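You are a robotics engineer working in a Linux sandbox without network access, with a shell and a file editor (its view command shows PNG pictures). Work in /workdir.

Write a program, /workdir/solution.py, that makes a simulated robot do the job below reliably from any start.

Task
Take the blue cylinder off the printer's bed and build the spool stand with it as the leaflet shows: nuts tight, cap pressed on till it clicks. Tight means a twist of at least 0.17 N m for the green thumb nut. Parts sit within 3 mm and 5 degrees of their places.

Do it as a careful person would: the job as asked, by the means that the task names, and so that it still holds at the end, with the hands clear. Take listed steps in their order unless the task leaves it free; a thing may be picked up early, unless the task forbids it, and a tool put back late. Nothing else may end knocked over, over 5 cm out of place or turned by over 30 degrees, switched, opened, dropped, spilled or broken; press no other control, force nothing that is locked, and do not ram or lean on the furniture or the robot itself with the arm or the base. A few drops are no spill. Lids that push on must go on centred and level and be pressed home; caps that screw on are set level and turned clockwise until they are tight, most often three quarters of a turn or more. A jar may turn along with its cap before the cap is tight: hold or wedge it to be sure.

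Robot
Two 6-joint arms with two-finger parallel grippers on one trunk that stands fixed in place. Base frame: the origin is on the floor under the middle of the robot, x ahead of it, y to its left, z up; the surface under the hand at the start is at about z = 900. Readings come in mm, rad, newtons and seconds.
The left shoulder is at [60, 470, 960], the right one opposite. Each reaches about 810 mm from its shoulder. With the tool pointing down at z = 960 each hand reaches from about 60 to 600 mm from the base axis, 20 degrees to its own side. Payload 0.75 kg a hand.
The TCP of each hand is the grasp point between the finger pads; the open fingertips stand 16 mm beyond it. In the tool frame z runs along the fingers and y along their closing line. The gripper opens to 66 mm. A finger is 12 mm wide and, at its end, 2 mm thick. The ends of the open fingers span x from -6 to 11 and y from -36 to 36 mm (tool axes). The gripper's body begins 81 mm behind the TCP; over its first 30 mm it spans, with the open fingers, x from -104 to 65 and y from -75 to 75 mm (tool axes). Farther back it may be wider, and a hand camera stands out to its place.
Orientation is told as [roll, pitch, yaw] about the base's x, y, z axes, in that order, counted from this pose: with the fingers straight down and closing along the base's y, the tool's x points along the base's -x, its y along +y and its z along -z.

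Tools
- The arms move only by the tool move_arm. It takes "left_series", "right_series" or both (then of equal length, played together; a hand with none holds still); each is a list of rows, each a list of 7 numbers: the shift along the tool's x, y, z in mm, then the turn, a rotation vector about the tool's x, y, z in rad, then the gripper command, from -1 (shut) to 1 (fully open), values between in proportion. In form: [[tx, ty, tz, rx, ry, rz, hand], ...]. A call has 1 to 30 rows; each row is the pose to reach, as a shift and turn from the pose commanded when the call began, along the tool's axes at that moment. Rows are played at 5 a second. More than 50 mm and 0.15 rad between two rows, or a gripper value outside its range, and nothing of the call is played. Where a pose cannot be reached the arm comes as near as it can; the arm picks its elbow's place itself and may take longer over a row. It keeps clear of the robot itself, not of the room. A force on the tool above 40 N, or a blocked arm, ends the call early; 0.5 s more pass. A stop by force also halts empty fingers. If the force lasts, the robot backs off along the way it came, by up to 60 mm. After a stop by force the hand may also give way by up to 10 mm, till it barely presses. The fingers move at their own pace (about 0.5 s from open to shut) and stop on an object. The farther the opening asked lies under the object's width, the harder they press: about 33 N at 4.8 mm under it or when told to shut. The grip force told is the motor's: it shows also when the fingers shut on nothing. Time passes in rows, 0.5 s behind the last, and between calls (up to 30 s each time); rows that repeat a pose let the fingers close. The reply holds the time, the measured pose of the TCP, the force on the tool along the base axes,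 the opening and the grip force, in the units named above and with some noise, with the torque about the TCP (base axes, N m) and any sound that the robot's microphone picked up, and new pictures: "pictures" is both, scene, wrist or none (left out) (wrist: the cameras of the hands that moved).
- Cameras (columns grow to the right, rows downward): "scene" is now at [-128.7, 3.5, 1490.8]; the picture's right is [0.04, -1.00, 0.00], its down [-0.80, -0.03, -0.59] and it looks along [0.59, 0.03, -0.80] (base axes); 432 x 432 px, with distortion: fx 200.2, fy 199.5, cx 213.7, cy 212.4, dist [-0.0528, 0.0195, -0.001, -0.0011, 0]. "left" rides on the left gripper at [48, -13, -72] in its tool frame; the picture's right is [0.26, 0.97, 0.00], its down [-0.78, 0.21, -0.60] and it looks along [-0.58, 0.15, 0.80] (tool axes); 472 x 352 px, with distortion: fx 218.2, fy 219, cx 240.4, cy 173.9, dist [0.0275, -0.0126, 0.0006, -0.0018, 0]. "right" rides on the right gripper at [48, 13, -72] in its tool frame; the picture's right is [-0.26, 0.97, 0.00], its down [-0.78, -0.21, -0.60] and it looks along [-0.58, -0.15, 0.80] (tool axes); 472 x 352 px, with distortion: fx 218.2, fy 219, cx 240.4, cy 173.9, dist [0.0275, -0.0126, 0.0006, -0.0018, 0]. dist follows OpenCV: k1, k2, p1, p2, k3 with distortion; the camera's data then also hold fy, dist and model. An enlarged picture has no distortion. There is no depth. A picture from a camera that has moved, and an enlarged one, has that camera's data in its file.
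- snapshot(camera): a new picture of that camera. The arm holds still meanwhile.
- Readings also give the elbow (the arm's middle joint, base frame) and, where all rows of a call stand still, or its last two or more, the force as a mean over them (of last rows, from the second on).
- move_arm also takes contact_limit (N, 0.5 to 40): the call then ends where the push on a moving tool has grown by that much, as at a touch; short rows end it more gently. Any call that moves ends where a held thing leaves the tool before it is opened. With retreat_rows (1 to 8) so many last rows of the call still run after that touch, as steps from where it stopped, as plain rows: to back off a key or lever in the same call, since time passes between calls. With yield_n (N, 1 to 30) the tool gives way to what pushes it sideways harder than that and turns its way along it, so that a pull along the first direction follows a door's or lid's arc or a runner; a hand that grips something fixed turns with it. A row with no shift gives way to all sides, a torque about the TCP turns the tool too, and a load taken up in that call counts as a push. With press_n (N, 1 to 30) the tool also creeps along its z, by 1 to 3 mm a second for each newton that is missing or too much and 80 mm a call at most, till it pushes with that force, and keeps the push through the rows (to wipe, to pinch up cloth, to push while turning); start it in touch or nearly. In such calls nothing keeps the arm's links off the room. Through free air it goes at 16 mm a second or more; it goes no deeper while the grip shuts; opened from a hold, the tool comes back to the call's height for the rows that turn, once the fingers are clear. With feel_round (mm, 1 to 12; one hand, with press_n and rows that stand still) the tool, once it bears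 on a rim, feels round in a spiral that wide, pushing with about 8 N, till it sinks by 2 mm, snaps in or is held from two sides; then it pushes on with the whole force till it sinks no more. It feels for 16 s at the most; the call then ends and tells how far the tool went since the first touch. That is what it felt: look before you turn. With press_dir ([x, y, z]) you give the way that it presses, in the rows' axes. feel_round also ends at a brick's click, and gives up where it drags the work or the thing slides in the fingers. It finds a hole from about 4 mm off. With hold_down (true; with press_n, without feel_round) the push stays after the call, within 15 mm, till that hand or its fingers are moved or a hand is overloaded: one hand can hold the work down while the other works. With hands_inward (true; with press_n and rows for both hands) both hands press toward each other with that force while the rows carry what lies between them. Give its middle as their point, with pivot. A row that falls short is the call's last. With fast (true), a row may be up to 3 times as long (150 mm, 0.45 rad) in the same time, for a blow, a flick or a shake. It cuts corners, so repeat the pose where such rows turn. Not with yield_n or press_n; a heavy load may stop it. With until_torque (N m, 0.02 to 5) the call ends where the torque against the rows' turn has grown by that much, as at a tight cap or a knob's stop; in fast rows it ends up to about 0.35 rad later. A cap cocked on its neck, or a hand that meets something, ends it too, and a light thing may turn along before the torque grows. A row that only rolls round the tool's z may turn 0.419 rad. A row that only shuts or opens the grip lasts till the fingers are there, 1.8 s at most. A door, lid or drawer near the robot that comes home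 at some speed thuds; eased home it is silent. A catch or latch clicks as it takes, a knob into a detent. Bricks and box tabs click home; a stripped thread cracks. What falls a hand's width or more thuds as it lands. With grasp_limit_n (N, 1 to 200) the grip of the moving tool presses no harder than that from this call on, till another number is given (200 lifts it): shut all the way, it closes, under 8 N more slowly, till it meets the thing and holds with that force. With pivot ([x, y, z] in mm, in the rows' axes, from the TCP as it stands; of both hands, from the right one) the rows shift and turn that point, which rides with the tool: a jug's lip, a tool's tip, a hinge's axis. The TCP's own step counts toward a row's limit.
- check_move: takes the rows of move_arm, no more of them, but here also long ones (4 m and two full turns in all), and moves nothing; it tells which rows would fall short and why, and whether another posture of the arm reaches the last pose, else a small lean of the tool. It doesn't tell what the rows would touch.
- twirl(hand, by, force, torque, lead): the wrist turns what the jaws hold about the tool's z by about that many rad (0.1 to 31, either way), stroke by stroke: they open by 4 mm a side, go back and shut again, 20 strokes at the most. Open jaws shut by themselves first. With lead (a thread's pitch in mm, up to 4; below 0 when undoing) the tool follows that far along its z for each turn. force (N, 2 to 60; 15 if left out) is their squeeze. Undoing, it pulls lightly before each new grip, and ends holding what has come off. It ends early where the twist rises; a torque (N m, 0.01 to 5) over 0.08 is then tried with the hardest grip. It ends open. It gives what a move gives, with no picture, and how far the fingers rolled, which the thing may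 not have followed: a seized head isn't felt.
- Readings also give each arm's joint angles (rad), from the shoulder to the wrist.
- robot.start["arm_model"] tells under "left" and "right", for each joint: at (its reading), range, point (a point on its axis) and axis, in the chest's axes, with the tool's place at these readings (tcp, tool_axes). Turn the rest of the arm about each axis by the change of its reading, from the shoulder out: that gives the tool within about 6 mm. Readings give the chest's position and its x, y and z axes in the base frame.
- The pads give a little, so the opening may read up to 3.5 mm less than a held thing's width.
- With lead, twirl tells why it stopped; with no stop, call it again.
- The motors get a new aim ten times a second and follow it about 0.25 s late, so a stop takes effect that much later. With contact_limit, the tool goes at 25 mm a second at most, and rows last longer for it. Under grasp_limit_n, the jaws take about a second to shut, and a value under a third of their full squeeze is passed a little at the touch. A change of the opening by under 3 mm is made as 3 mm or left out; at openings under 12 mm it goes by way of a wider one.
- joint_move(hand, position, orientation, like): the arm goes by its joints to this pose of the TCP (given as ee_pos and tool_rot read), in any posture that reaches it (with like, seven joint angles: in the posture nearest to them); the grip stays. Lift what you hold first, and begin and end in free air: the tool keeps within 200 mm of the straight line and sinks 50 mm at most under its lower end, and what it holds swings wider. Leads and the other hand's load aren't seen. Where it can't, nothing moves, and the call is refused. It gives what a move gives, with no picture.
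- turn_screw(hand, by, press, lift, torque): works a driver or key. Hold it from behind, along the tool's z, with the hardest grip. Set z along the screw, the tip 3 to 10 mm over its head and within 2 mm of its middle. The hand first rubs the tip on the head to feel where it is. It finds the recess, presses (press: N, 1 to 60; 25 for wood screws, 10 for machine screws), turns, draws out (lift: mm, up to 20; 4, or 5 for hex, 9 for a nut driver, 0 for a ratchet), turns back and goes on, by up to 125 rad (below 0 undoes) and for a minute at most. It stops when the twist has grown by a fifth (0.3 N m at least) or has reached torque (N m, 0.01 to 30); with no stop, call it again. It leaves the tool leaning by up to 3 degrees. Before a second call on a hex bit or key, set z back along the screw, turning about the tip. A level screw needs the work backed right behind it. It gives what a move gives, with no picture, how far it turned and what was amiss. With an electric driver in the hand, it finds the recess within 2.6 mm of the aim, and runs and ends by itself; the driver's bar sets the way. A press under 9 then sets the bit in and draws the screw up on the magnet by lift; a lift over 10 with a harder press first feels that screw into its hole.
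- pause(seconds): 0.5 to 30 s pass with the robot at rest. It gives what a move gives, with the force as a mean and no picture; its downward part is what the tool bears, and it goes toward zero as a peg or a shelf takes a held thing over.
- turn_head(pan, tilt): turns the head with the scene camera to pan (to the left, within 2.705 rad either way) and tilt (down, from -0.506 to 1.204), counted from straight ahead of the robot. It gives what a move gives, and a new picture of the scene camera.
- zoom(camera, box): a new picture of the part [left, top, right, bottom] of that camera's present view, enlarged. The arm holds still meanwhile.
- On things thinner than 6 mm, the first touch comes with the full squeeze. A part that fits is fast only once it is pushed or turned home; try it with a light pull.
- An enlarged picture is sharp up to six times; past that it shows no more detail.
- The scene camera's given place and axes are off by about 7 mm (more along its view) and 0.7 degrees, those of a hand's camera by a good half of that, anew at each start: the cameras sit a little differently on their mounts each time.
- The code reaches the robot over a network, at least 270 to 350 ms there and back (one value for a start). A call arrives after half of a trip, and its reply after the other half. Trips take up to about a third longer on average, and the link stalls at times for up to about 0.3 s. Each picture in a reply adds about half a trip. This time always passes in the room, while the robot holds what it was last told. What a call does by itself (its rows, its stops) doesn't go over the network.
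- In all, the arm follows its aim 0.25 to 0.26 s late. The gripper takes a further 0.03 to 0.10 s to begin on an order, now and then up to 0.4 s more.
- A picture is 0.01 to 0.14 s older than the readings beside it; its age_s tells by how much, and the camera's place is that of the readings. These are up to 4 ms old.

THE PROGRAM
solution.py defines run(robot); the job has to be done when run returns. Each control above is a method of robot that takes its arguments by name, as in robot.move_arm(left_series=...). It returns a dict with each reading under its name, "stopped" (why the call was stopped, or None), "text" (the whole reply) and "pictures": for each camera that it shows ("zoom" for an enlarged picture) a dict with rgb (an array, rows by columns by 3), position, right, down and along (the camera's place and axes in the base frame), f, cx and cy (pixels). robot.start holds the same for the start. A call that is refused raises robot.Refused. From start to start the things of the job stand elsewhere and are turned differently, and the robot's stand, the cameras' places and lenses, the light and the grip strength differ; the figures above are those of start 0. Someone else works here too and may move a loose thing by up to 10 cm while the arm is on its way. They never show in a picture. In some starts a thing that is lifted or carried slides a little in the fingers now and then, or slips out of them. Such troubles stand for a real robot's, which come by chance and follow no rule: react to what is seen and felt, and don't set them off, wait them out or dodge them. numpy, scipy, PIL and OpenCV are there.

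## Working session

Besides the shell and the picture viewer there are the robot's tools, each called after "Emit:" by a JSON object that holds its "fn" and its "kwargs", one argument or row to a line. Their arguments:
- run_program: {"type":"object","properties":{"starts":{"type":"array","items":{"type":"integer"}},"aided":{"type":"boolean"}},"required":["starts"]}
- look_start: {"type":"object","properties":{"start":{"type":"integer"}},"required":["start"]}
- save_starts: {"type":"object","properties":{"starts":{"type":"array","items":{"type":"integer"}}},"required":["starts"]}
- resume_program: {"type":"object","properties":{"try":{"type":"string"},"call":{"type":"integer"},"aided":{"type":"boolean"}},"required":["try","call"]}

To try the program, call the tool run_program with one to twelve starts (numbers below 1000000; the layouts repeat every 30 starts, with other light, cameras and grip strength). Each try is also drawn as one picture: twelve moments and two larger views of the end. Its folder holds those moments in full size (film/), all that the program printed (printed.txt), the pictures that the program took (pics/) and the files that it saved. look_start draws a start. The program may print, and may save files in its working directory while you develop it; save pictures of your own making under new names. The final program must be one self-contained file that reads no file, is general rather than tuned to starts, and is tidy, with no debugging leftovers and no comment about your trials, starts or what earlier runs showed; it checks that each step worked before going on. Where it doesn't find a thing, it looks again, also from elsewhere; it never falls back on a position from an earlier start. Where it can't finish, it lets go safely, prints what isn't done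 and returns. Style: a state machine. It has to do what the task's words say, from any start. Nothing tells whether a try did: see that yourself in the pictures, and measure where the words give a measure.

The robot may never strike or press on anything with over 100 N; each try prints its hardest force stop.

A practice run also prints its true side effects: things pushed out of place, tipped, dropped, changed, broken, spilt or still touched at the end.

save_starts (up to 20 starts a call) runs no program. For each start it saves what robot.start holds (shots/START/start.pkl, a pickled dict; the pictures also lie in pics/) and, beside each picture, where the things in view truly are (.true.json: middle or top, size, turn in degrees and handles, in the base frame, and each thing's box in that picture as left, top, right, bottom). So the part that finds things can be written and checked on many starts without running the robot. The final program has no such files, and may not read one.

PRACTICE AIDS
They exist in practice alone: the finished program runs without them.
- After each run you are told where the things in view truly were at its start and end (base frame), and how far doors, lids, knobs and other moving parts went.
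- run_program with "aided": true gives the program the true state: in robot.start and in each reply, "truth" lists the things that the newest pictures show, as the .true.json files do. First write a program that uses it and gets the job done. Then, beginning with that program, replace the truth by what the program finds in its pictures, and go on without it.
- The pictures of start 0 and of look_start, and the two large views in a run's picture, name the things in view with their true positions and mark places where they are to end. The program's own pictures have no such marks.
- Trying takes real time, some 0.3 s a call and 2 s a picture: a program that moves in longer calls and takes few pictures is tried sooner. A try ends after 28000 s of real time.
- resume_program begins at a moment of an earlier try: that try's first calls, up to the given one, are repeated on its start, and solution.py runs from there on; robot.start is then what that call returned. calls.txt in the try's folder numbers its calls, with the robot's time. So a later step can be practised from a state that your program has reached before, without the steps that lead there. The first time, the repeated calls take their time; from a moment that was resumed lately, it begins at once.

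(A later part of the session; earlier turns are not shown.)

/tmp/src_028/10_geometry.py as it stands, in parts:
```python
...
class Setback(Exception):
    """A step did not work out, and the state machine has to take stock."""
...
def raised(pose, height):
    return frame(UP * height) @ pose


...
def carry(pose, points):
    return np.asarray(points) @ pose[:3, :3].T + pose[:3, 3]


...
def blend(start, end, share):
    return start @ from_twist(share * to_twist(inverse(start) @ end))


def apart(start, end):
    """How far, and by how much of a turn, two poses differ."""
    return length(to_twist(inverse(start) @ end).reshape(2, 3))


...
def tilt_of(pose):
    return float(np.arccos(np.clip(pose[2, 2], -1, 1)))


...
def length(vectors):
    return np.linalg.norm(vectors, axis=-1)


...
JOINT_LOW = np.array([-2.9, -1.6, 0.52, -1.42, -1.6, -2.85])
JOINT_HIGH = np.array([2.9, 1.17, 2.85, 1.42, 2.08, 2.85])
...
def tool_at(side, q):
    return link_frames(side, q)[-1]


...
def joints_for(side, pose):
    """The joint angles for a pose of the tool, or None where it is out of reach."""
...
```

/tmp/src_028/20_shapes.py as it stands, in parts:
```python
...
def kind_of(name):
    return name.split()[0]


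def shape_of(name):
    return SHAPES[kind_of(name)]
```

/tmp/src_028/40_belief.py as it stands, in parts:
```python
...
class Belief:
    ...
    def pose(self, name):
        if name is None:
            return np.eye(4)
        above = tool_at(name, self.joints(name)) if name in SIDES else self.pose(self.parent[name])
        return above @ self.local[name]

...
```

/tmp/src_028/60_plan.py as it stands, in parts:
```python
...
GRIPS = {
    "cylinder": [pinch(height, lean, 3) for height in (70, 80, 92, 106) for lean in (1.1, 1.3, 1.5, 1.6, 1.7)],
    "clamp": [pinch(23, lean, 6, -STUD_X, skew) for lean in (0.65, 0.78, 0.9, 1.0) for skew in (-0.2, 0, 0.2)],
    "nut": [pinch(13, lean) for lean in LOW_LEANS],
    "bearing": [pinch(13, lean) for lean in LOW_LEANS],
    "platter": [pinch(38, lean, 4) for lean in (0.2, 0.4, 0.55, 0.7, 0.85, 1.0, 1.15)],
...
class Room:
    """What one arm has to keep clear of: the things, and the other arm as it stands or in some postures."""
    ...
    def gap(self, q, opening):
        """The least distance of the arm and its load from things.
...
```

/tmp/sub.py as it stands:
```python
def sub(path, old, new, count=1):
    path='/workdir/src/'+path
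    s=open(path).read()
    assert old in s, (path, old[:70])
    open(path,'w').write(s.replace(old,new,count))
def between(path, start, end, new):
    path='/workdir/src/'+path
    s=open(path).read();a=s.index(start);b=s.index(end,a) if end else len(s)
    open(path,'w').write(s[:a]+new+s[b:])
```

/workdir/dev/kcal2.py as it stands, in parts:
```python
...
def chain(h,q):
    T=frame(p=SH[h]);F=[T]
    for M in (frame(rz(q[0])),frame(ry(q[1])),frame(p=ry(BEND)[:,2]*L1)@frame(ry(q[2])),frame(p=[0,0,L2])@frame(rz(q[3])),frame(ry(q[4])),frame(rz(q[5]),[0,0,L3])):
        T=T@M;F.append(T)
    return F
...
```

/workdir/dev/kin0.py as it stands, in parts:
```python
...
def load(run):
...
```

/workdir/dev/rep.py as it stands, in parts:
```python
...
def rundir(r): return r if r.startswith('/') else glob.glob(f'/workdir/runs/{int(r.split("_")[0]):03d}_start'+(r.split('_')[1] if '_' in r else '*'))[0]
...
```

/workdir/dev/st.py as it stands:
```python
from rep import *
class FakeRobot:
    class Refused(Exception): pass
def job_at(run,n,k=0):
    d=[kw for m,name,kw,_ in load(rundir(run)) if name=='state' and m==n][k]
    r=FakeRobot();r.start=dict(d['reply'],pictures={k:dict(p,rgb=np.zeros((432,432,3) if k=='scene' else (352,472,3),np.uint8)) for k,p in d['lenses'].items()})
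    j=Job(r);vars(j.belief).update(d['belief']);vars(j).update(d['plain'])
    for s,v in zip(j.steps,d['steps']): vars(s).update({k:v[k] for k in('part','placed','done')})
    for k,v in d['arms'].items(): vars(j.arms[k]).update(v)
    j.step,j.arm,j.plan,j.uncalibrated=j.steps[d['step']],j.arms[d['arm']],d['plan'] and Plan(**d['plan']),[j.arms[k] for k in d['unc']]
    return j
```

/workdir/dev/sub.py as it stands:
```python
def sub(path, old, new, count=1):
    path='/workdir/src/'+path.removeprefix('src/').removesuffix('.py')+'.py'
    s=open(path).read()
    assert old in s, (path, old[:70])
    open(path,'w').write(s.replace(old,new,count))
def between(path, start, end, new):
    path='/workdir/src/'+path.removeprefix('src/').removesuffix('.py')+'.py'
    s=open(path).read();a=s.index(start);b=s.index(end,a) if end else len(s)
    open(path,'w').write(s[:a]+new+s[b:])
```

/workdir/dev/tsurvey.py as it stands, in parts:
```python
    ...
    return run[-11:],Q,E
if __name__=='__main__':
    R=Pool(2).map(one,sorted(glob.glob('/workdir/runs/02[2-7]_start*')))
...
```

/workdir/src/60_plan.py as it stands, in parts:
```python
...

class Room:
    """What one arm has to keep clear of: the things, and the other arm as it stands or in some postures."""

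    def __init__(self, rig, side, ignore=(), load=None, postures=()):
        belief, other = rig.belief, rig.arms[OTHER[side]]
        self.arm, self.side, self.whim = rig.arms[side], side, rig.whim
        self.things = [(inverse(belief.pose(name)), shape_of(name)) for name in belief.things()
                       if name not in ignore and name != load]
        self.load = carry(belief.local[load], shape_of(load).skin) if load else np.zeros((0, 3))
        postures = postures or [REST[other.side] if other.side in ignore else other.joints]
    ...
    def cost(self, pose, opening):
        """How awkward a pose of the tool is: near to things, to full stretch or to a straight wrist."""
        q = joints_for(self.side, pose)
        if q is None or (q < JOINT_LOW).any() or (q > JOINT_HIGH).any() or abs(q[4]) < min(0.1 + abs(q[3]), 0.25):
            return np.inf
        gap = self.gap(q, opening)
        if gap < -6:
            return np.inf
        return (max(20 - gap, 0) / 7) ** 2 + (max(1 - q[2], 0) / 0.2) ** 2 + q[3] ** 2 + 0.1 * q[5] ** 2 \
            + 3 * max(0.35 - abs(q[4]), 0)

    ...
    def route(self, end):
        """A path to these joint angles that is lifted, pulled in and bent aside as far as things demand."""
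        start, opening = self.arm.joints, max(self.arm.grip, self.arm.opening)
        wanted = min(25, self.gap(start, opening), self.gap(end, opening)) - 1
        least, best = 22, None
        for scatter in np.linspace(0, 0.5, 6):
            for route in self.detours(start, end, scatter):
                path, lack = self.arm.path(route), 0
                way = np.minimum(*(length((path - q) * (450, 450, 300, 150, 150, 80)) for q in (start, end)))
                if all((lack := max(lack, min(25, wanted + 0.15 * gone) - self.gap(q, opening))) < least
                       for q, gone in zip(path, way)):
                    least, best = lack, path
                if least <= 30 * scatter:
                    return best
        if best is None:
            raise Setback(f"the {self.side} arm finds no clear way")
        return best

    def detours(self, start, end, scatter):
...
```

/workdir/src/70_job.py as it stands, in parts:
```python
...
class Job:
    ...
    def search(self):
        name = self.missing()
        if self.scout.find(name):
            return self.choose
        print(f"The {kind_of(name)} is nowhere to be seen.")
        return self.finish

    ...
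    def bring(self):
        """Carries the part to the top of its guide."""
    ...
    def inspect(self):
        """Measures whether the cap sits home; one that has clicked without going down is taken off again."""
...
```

View /workdir/runs/028_start101/film.png

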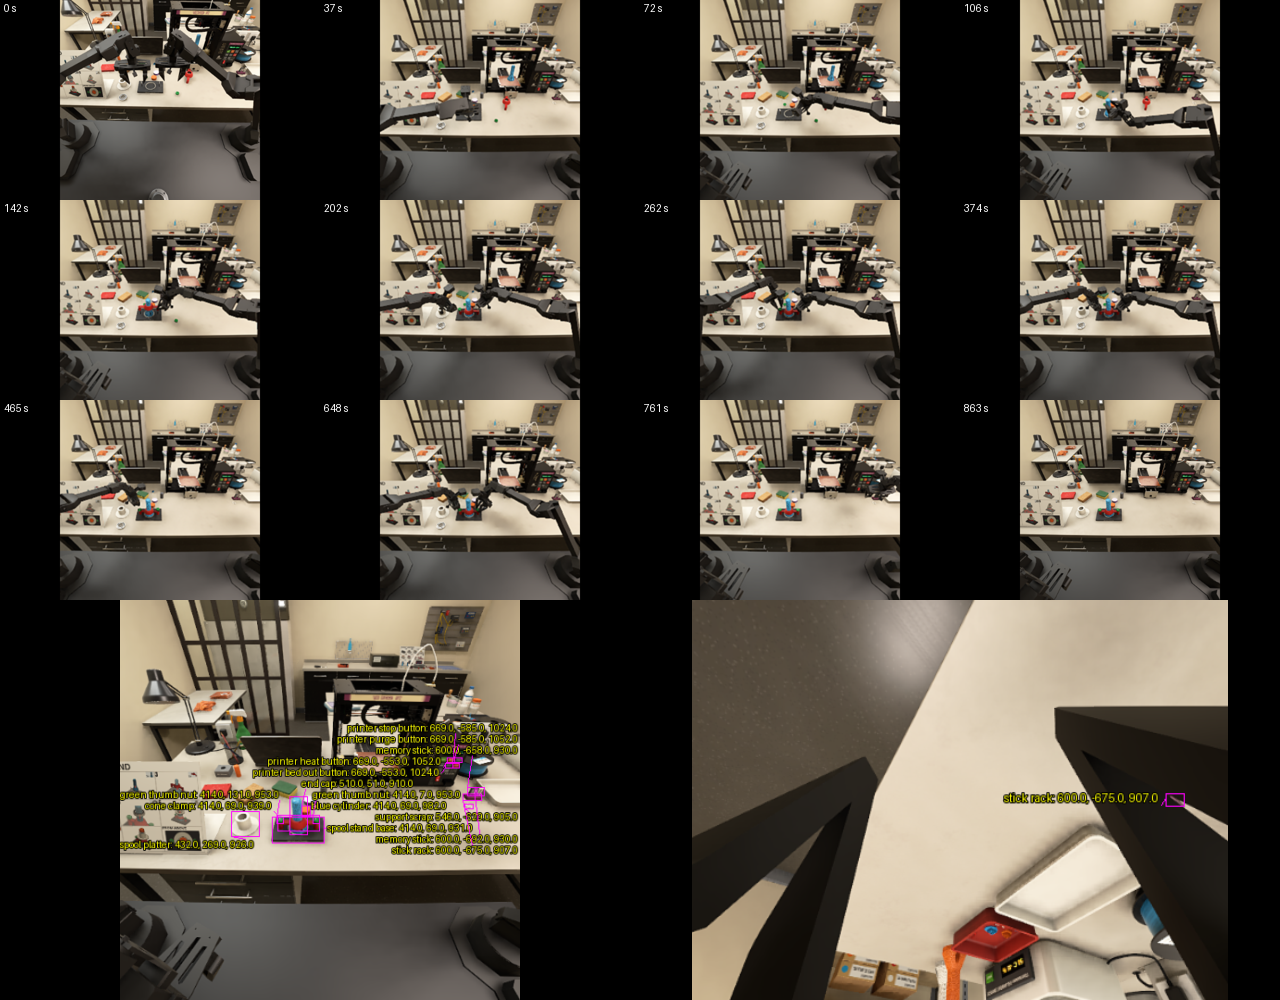

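```bash
cd /workdir/dev && cat > tcarry.py <<'E'
"""carry routes of the bring state: least x, highest z of the load"""
from st import *
from multiprocessing import Pool
import os,time
class Done(Exception): pass
def one(run):
    out=[];L=[(n,kw) for n,name,kw,_ in load(rundir(run)) if name=='state']
    for n,kw in L:
        if kw['state']!='bring': continue
        j=job_at(run,n,[x['state'] for m,x in L if m==n].index('bring'));arm=j.arm;got=[]
        def follow(path,*a,**k): got.append(path);raise Done
        arm.follow=follow;t=time.time()
        try: j.bring();continue
        except Done: pass
        except Setback as e: out.append((run,n,arm.held,str(e)));continue
        t=time.time()-t
        path=np.vstack([arm.joints,got[0]]);loc=j.belief.local[arm.held];sh=shape_of(arm.held)
        P=[tool_at(arm.side,q)@loc for q in path]
        mid=np.array([carry(p,sh.middle) for p in P]);low=np.array([carry(p,sh.skin)[:,2].min()-900 for p in P]);tilt=np.array([tilt_of(p) for p in P])
        room=Room(j.rig,arm.side,load=arm.held);gaps=np.array([room.gap(q,arm.opening) for q in path])
        out.append((run,n,arm.held,dict(mid=mid,low=low,tilt=tilt,gaps=gaps,t=t)))
    return out
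if __name__=='__main__':
    runs=sys.argv[1:] or [r.split('/')[-1].replace('start','') for r in sorted(glob.glob('/workdir/runs/02[257]_start*'))]
    R=sum(Pool(2).map(one,runs),[])
    for r in R:
        if isinstance(r[3],str): print(r)
    R=[r for r in R if not isinstance(r[3],str)]
    if len(runs)<3:
        for run,n,part,d in R: print(run,n,part,'x',d['mid'][::2,0].round().astype(int),'low',d['low'][::2].round().astype(int),'tilt',np.degrees(d['tilt'].max()).round())
    for k in GRIPS:
        D=[r[3] for r in R if kind_of(r[2])==k]
        f=lambda v:np.percentile(v,[0,25,50,75,100]).round().astype(int)
        print(k,len(D),'minx',f([d['mid'][:,0].min() for d in D]),'top',f([d['low'].max() for d in D]),'mean',f([d['low'].mean() for d in D]),'tilt',f([np.degrees(d['tilt'].max()) for d in D]),'way',f([length(np.diff(d['mid'],axis=0)).sum() for d in D]),'gap',f([d['gaps'][1:-1].min() for d in D]),'cpu',round(max(d['t'] for d in D),1))
E
python3 tcarry.py 25_41 | head -7; time python3 tcarry.py
```

```text
25_41 40 cylinder x [602 582 553 539 516 483 441 416] low [103 103 103 103 100  96  90  86] tilt 1.0
25_41 62 clamp x [530 511 484 449 408 392 404 411 412 408 400 388 373 356 339 380 415] low [ 36  99 156 207 249 263 245 229 218 213 214 222 234 252 271 215 152] tilt 16.0
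25_41 90 nut b x [357 345 350 373 392 408 414] low [33 67 89 96 97 94 90] tilt 2.0
25_41 190 nut a x [517 500 501 501 498 492 473 436] low [34 82 85 86 88 90 91 91] tilt 3.0
25_41 287 bearing x [317 312 303 290 309 332 357 379 397 409 416] low [ 33  71 106 139 141 139 158 170 177 178 173] tilt 9.0
25_41 330 platter x [429 391 353 316 300 306 313 322 339 362 382 397 409 415] low [ 35  65  91 112 120 118 117 119 131 150 163 171 174 172] tilt 2.0
25_41 355 cap x [507 492 466 430 426 422 417 411 406 399 392 409 417] low [ 37 121 198 267 268 268 267 267 269 271 273 236 192] tilt 15.0
cylinder 37 minx [367 410 425 461 521] top [ 71 104 105 106 141] mean [ 61  96  98  99 127] tilt [ 0  1  1  2 26] way [ 19 356 380 426 468] gap [12 18 26 29 35] cpu 0.1Traceback (most recent call last):
  File "/workdir/dev/tcarry.py", line 34, in <module>
    print(k,len(D),'minx',f([d['mid'][:,0].min() for d in D]),'top',f([d['low'].max() for d in D]),'mean',f([d['low'].mean() for d in D]),'tilt',f([np.degrees(d['tilt'].max()) for d in D]),'way',f([length(np.diff(d['mid'],axis=0)).sum() for d in D]),'gap',f([d['gaps'][1:-1].min() for d in D]),'cpu',round(max(d['t'] for d in D),1))
                                                                                                                                                                                                                                                                   ~~~~~~~~~~~~~~~~~~~^^
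    return umr_minimum(a, axis, None, out, keepdims, initial, where)
ValueError: zero-size array to reduction operation minimum which has no identity

real	1m8.650s
user	2m4.749s
sys	0m0.992s
```

```bash
cd /workdir && sed -i "s/d\['gaps'\]\[1:-1\].min()/d['gaps'].min()/" dev/tcarry.py && (cd dev; python3 tcarry.py) && python3 - <<'E'
import sys;sys.path.insert(0,'dev')
from sub import *
sub('60_plan','''        for scatter in np.linspace(0, 0.5, 6):
            for route in self.detours(start, end, scatter):
                path, lack = self.arm.path(route), 0
                way = np.minimum(*(length((path - q) * (450, 450, 300, 150, 150, 80)) for q in (start, end)))
                if all((lack := max(lack, min(25, wanted + 0.15 * gone) - self.gap(q, opening))) < least
                       for q, gone in zip(path, way)):
                    least, best = lack, path
                if least <= 30 * scatter:
                    return best
        if best is None:
            raise Setback(f"the {self.side} arm finds no clear way")
        return best
''','''        skims = ((route, 3) for route in self.skims(start, end))
        detours = ((route, 30 * scatter) for scatter in np.linspace(0, 0.5, 6)
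                   for route in self.detours(start, end, scatter))
        for route, bearable in itertools.chain(skims if len(self.load) else (), detours):
            path, lack = self.arm.path(route), 0
            way = np.minimum(*(length((path - q) * (450, 450, 300, 150, 150, 80)) for q in (start, end)))
            if all((lack := max(lack, min(25, wanted + 0.15 * gone) - self.gap(q, opening))) < least
                   for q, gone in zip(path, way)):
                least, best = lack, path
            if least <= bearable:
                break
        if best is None:
            raise Setback(f"the {self.side} arm finds no clear way")
        return best

    def skims(self, start, end):
        """Lists of corners that take a load straight over the bench, those first from which it would fall least."""
        first, last = (tool_at(self.side, q) for q in (start, end))
        shares = np.linspace(0, 1, 2 + int(apart(first, last) @ (1 / 45, 3)))
        poses = [blend(first, last, share) for share in shares]
        profiles = [np.interp(shares, (climb, climb + 0.25), (first[2, 3] + early, last[2, 3] + late))
                    for early in (15, 50, 90, 140) for late in (0, 40, 90) for climb in (0, 0.15, 0.3, 0.45, 0.6)]
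        for heights in sorted(profiles, key=sum):
            corners = (posture(self.side, raised(pose, height - pose[2, 3])) for pose, height in zip(poses, heights))
            yield [q for q in corners if q is not None] + [end]
''')
sub('60_plan','''        q = joints_for(self.side, pose)
        if q is None or (q < JOINT_LOW).any() or (q > JOINT_HIGH).any() or abs(q[4]) < min(0.1 + abs(q[3]), 0.25):
            return np.inf
        gap = self.gap(q, opening)
        if gap < -6:
            return np.inf
''','''        q = posture(self.side, pose)
        if q is None or (gap := self.gap(q, opening)) < -6:
            return np.inf
''')
sub('60_plan','''class Room:
''','''def posture(side, pose):
    """The joint angles for a pose of the tool, or None where they pass a limit or the wrist is nearly straight."""
    q = joints_for(side, pose)
    if q is None or (q < JOINT_LOW).any() or (q > JOINT_HIGH).any() or abs(q[4]) < min(0.1 + abs(q[3]), 0.25):
        return None
    return q


class Room:
''')
E
cd dev; python3 tcarry.py 25_41 | head -7;  python3 tcarry.py
```

```text
cylinder 37 minx [367 410 425 461 521] top [ 71 104 105 106 141] mean [ 61  96  98  99 127] tilt [ 0  1  1  2 26] way [ 19 356 380 426 468] gap [11 13 17 28 32] cpu 0.2
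clamp 45 minx [298 348 354 416 462] top [130 156 198 222 274] mean [ 67 129 154 167 210] tilt [ 0  3  9 19 49] way [   4  435  512  789 1031] gap [-3 24 27 28 29] cpu 1.3
nut 72 minx [242 313 339 384 486] top [ 90  93  98 108 278] mean [ 73  81  84  90 194] tilt [ 1  2  3  3 21] way [134 210 279 341 650] gap [12 24 25 27 29] cpu 2.1
bearing 36 minx [286 303 320 359 405] top [179 194 210 222 272] mean [130 145 152 163 193] tilt [ 0  0  1  7 23] way [295 374 420 485 726] gap [21 22 22 22 23] cpu 0.6
platter 39 minx [283 312 363 383 446] top [155 183 193 203 285] mean [106 147 154 160 199] tilt [ 0  0  5 16 26] way [ 48 398 439 520 656] gap [ 5 22 23 25 25] cpu 0.8
cap 37 minx [266 300 326 341 425] top [170 204 209 216 275] mean [129 146 154 173 224] tilt [ 0  0  1 11 22] way [257 339 466 506 758] gap [ 8 19 19 20 20] cpu 0.7
25_41 40 cylinder x [602 595 579 564 548 533 517 502 478 447 416] low [103 113 102  91  85  86  86  86  86  86  86] tilt 1.0
25_41 62 clamp x [530 527 523 516 508 498 491 483 474 467 458 446 431 415 415] low [ 36  51  51  51  51  51  50  57  71 104 139 173 191 192 152] tilt 1.0
25_41 90 nut b x [357 364 379 391 400 414] low [33 49 53 68 90 90] tilt 2.0
25_41 190 nut a x [517 509 492 475 458 441 424 416] low [34 50 50 54 71 88 90 91] tilt 3.0
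25_41 287 bearing x [317 317 331 346 360 371 379 386 396 408 417 418] low [ 33  83  83  83  83 124 161 194 210 210 209 183] tilt 0.0
25_41 330 platter x [429 429 426 426 424 424 421 419 418 418 417] low [ 35  85  85 120 157 192 209 209 209 196 169] tilt 0.0
25_41 355 cap x [507 505 494 487 475 462 449 438 430 421 417] low [ 37 108 177 178 177 177 175 171 169 168 169] tilt 0.0
cylinder 37 minx [367 410 425 461 521] top [ 71 118 120 121 126] mean [ 61  91  92  92 106] tilt [ 0  1  1  1 26] way [ 19 360 392 431 494] gap [11 13 17 23 34] cpu 0.4
clamp 45 minx [301 410 423 435 521] top [130 191 192 193 266] mean [ 85 100 111 124 191] tilt [ 0  1  1  2 49] way [ 34 329 407 453 856] gap [-3 22 24 28 29] cpu 2.0
nut 72 minx [271 338 358 401 489] top [ 90  90  91  91 181] mean [ 60  65  67  81 133] tilt [1 2 2 3 5] way [121 157 198 280 477] gap [12 23 25 27 29] cpu 0.7
bearing 36 minx [294 354 364 380 479] top [209 209 209 210 216] mean [110 131 136 141 146] tilt [0 0 0 1 1] way [306 330 342 379 519] gap [21 22 22 22 23] cpu 0.3
platter 39 minx [325 402 426 452 505] top [155 209 209 209 210] mean [131 136 149 152 158] tilt [0 0 0 1 1] way [ 48 352 367 383 435] gap [ 5 22 24 25 25] cpu 0.4
cap 37 minx [278 307 341 391 426] top [177 209 209 209 210] mean [123 132 135 144 158] tilt [0 0 0 1 1] way [223 313 359 398 446] gap [ 8 19 19 20 20] cpu 0.4
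```

```bash
cd /workdir && python3 - <<'E'
import sys;sys.path.insert(0,'dev')
from sub import *
sub('60_plan','''        profiles = [np.interp(shares, (climb, climb + 0.25), (first[2, 3] + early, last[2, 3] + late))
                    for early in (15, 50, 90, 140) for late in (0, 40, 90) for climb in (0, 0.15, 0.3, 0.45, 0.6)]
''','''        profiles = [np.interp(shares, (climb, climb + 0.2), (first[2, 3] + early, last[2, 3] + late))
                    for early in (15, 45, 80, 140) for late in (0, 15, 40, 90) for climb in np.arange(0, 0.7, 0.1)]
''')
sub('60_plan','''@ (1 / 45, 3)))''','''@ (1 / 28, 3)))''')
E
cd dev; python3 tcarry.py 25_41 | head -7;  python3 tcarry.py; cd ..; grep -h "capgap\|STATE inspect\|STATE press" runs/027_start{37,42,45,50}/trace.txt | cut -c1-100; python3 - <<'E'
import re,glob
import numpy as np
R=[]
for f in sorted(glob.glob('runs/02[5-7]_*/trace.txt')):
    t=open(f).read()
    if 'STATE press' not in t: continue
    t=t[t.index('STATE press'):]
    g=re.findall(r'capgap (\S+) tilt (\S+) clicked (\w+) (.*)',t)
    i=re.search(r'STATE inspect.*?capgap (\S+) tilt (\S+) clicked (\w+) (.*?)\n',t,re.S)
    if i: R.append((round(float(g[0][0])-float(i[1]),2),g[0][0],i[1],g[0][3],i[4],f[5:16]))
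for r in sorted(R)[:12]+sorted(R)[-3:]: print(*r)
a=np.array([[float(x) for x in r[:3]] for r in R]);print(np.median(a,0),a.std(0))
E
```

```text
25_41 40 cylinder x [602 592 571 551 530 509 489 468 447 427 416] low [103 109  91  85  86  86  86  86  86  86  86] tilt 1.0
25_41 62 clamp x [530 528 522 514 508 501 493 484 476 466 455 444 432 421 415] low [ 36  51  51  51  51  50  50  50  69 108 147 166 166 166 152] tilt 1.0
25_41 90 nut b x [357 362 371 381 391 400 410 414] low [33 49 49 49 55 76 90 90] tilt 2.0
25_41 190 nut a x [517 510 496 481 467 452 437 423 416] low [34 50 50 50 57 77 90 90 91] tilt 3.0
25_41 287 bearing x [317 327 347 362 367 375 382 392 402 412 417] low [ 33  48  48  70 116 162 184 184 184 184 169] tilt 0.0
25_41 330 platter x [429 428 427 427 425 423 421 419 417] low [ 35  50  67 111 162 184 184 184 184] tilt 0.0
25_41 355 cap x [507 503 493 483 472 462 452 442 432 422 417] low [ 37  89 154 184 184 184 183 183 183 183 169] tilt 0.0
cylinder 37 minx [367 410 425 461 521] top [ 71 118 120 121 126] mean [ 61  90  91  91 105] tilt [ 0  1  1  1 26] way [ 19 362 394 432 499] gap [11 13 17 24 34] cpu 1.0
clamp 45 minx [301 415 423 446 521] top [130 167 167 192 197] mean [ 86  95 104 123 169] tilt [ 0  1  1  2 49] way [ 34 337 398 421 592] gap [-3 22 24 25 29] cpu 3.2
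nut 72 minx [271 338 358 401 489] top [ 90  90  91  91 181] mean [ 61  64  66  80 141] tilt [1 2 2 3 5] way [123 160 199 281 489] gap [12 23 24 27 28] cpu 1.3
bearing 36 minx [294 354 364 380 479] top [183 184 184 184 209] mean [102 117 123 126 137] tilt [0 0 0 1 1] way [271 293 305 337 488] gap [21 22 22 22 23] cpu 0.3
platter 39 minx [325 402 426 452 505] top [155 184 184 184 185] mean [113 129 132 133 148] tilt [0 0 0 1 1] way [ 48 313 327 345 398] gap [ 5 22 24 25 25] cpu 0.5
cap 37 minx [278 307 341 391 426] top [183 184 184 184 210] mean [104 118 126 132 161] tilt [0 0 0 1 1] way [235 276 322 365 409] gap [ 8 19 19 20 20] cpu 0.5
 376  880.4 STATE press cap pressed on  real1548
 378  883.8   capgap -0.06 tilt 0.020 clicked False [(1048.0, 0)]
 381  889.5   capgap 0.51 tilt 0.010 clicked False [(1048.0, 1)]
 383  892.0   capgap -0.87 tilt 0.023 clicked True [(1046.0, 0)]
 385  894.2   capgap -0.77 tilt 0.027 clicked True [(1046.0, 0)]
 388  901.1 STATE inspect cap pressed on left cap cost1.6 lean0.70 h18 hd0 sw0.00 real1576
 389  901.1   capgap -1.50 tilt 0.004 clicked True [(1046.0, 0)]
 440  927.7 STATE press cap pressed on  real1599
 444  941.4   capgap 0.70 tilt 0.018 clicked False [(1048.0, 0)]
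 447  946.5   capgap 0.85 tilt 0.014 clicked False [(1048.0, 0)]
 449  949.5   capgap 0.56 tilt 0.018 clicked False [(1047.0, 1)]
 451  951.8   capgap -0.37 tilt 0.011 clicked True [(1046.0, 0)]
 454  958.4 STATE inspect cap pressed on right cap cost1.4 lean0.70 h18 hd0 sw0.00 real1634
 455  958.4   capgap -0.65 tilt 0.011 clicked True [(1046.0, 0)]
 347  814.4 STATE press cap pressed on  real1435
 349  818.1   capgap 0.88 tilt 0.011 clicked False [(1048.0, 0)]
 352  822.6   capgap 1.21 tilt 0.032 clicked False [(1048.0, 0)]
 354  824.8   capgap 1.27 tilt 0.052 clicked False [(1048.0, 1)]
 356  827.9   capgap 0.05 tilt 0.037 clicked True [(1046.0, 0)]
 359  833.9 STATE inspect cap pressed on right cap cost1.1 lean0.55 h19 hd0 sw0.00 real1471
 360  833.9   capgap -0.55 tilt 0.013 clicked True [(1046.0, 0)]
 364  853.6 STATE press cap pressed on  real1404
 366  857.3   capgap 0.44 tilt 0.002 clicked False [(1048.0, 0)]
 371  864.5   capgap 0.63 tilt 0.005 clicked False [(1048.0, 0)]
 373  867.1   capgap 0.33 tilt 0.006 clicked False [(1047.0, 0)]
 375  869.3   capgap -0.66 tilt 0.002 clicked True [(1046.0, 0)]
 378  876.0 STATE inspect cap pressed on left cap cost0.5 lean0.25 h18 hd0 sw0.00 real1438
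 379  876.0   capgap -0.99 tilt 0.002 clicked True [(1046.0, 0)]
0.77 -8.07 -8.84 [(1038.0, 0)] [(1038.0, 0)] 025_start72
0.87 0.89 0.02 [(1048.0, 0)] [(1046.0, 0)] 025_start51
0.98 0.44 -0.54 [(1048.0, 0)] [(1046.0, 0)] 026_start64
0.99 0.58 -0.41 [(1048.0, 0)] [(1046.0, 0)] 025_start42
1.0 0.61 -0.39 [(1048.0, 0)] [(1046.0, 0)] 027_start56
1.06 0.59 -0.47 [(1048.0, 0)] [(1046.0, 0)] 025_start33
1.06 1.31 0.25 [(910.0, 0)] [(910.0, 0)] 026_start66
1.11 0.61 -0.50 [(1048.0, 0)] [(1046.0, 0)] 026_start74
1.16 0.46 -0.70 [(1048.0, 0)] [(1046.0, 0)] 025_start50
1.16 0.63 -0.53 [(1048.0, 0)] [(1046.0, 0)] 025_start17
1.21 0.90 -0.31 [(1048.0, 0)] [(1046.0, 0)] 027_start46
1.21 1.13 -0.08 [(1048.0, 0)] [(1046.0, 0)] 026_start76
1.81 1.06 -0.75 [(1048.0, 0)] [(1046.0, 0)] 027_start72
1.9 1.73 -0.17 [(1048.0, 0)] [(1046.0, 0)] 027_start48
1.98 0.88 -1.10 [(1048.0, 0)] [(1046.0, 0)] 026_start73
[ 1.32  0.61 -0.66] [0.27565965 1.50534151 1.41635825]
```

```bash
cd /workdir && python3 - <<'E'
import re,glob
import numpy as np
R=[]
for f in sorted(glob.glob('runs/02[5-7]_*/trace.txt')):
    t=open(f).read()
    if 'STATE press' not in t or '025_start72' in f: continue
    t=t[t.index('STATE press'):]
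    t=t[:t.index('STATE choose')]
    g=[(float(a),c=='True') for a,b,c in re.findall(r'capgap (\S+) tilt (\S+) clicked (\w+)',t)]
    lo=[a for a,c in g if not c];hi=[a for a,c in g if c]
    if len(lo)<2 or len(hi)<2: print(f[5:16],g);continue
    R.append((lo[0]-hi[-1],lo[1]-hi[-2],np.mean(lo[:2])-np.mean(hi[-2:]),max(lo[:2])-hi[-1]))
R=np.array(R);print(len(R),R.mean(0).round(2),R.std(0).round(2),R.min(0).round(2))
E
grep "capgap\|heard\|STATE inspect" runs/024_start37/trace.txt | cut -c1-90
```

```text
34 [1.36 1.27 1.31 1.55] [0.26 0.23 0.2  0.27] [0.87 0.75 0.87 0.89]
 361  830.0   capgap 0.14 tilt 0.018 clicked False [(1048.0, 0)]
 363  836.1    TEXT heard: snap
 365  840.1 STATE inspect cap pressed on left cap cost1.5 lean0.70 h16 hd0 sw0.00 real1603
 366  840.1   capgap 0.18 tilt 0.022 clicked True [(1048.0, 0)]
```

```bash
cd /workdir && ls src dev && wc -l src/*.py && diff -r src /tmp/src_028
```

```text
dev:
checks.py
core.py
drift.py
drop.py
events.py
fric.py
fric2.py
fric3.py
gaps.py
gbase.py
gparts.py
heldpics.py
kcal.py
kcal2.py
kin0.py
knurl.py
layouts.py
lib0.py
lint.py
meas.py
meas2.py
mkheld.py
mkset.py
mont.py
nutyaw.py
reach.py
rep.py
repx.py
resid.py
resume.py
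slides.py
st.py
strokes.py
sub.py
tail.py
tcarry.py
tcheck.py
tfall.py
theld.py
thyp.py
tips.py
tleaf.py
tleaf2.py
tpert.py
tplan.py
tprinter.py
track.py
trelay.py
tribs.py
troute.py
tset.py
tsurvey.py
vis0.py
zooms.py
zz.py

src:
10_geometry.py
20_shapes.py
30_vision.py
40_belief.py
50_arm.py
60_plan.py
65_scout.py
70_job.py
  188 src/10_geometry.py
  226 src/20_shapes.py
  257 src/30_vision.py
  224 src/40_belief.py
  225 src/50_arm.py
  239 src/60_plan.py
  109 src/65_scout.py
  558 src/70_job.py
 2026 total
diff -r src/60_plan.py /tmp/src_028/60_plan.py
37,44d36
< def posture(side, pose):
<     """The joint angles for a pose of the tool, or None where they pass a limit or the wrist is nearly straight."""
<     q = joints_for(side, pose)
<     if q is None or (q < JOINT_LOW).any() or (q > JOINT_HIGH).any() or abs(q[4]) < min(0.1 + abs(q[3]), 0.25):
<         return None
<     return q
< 
< 
79,80c71,75
<         q = posture(self.side, pose)
<         if q is None or (gap := self.gap(q, opening)) < -6:
---
>         q = joints_for(self.side, pose)
>         if q is None or (q < JOINT_LOW).any() or (q > JOINT_HIGH).any() or abs(q[4]) < min(0.1 + abs(q[3]), 0.25):
>             return np.inf
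>         gap = self.gap(q, opening)
>         if gap < -6:
104,114c99,107
<         skims = ((route, 3) for route in self.skims(start, end))
<         detours = ((route, 30 * scatter) for scatter in np.linspace(0, 0.5, 6)
<                    for route in self.detours(start, end, scatter))
<         for route, bearable in itertools.chain(skims if len(self.load) else (), detours):
<             path, lack = self.arm.path(route), 0
<             way = np.minimum(*(length((path - q) * (450, 450, 300, 150, 150, 80)) for q in (start, end)))
<             if all((lack := max(lack, min(25, wanted + 0.15 * gone) - self.gap(q, opening))) < least
<                    for q, gone in zip(path, way)):
<                 least, best = lack, path
<             if least <= bearable:
<                 break
---
>         for scatter in np.linspace(0, 0.5, 6):
>             for route in self.detours(start, end, scatter):
>                 path, lack = self.arm.path(route), 0
>                 way = np.minimum(*(length((path - q) * (450, 450, 300, 150, 150, 80)) for q in (start, end)))
>                 if all((lack := max(lack, min(25, wanted + 0.15 * gone) - self.gap(q, opening))) < least
>                        for q, gone in zip(path, way)):
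>                     least, best = lack, path
>                 if least <= 30 * scatter:
>                     return best
118,128d110
< 
<     def skims(self, start, end):
<         """Lists of corners that take a load straight over the bench, those first from which it would fall least."""
<         first, last = (tool_at(self.side, q) for q in (start, end))
<         shares = np.linspace(0, 1, 2 + int(apart(first, last) @ (1 / 28, 3)))
<         poses = [blend(first, last, share) for share in shares]
<         profiles = [np.interp(shares, (climb, climb + 0.2), (first[2, 3] + early, last[2, 3] + late))
<                     for early in (15, 45, 80, 140) for late in (0, 15, 40, 90) for climb in np.arange(0, 0.7, 0.1)]
<         for heights in sorted(profiles, key=sum):
<             corners = (posture(self.side, raised(pose, height - pose[2, 3])) for pose, height in zip(poses, heights))
<             yield [q for q in corners if q is not None] + [end]
```

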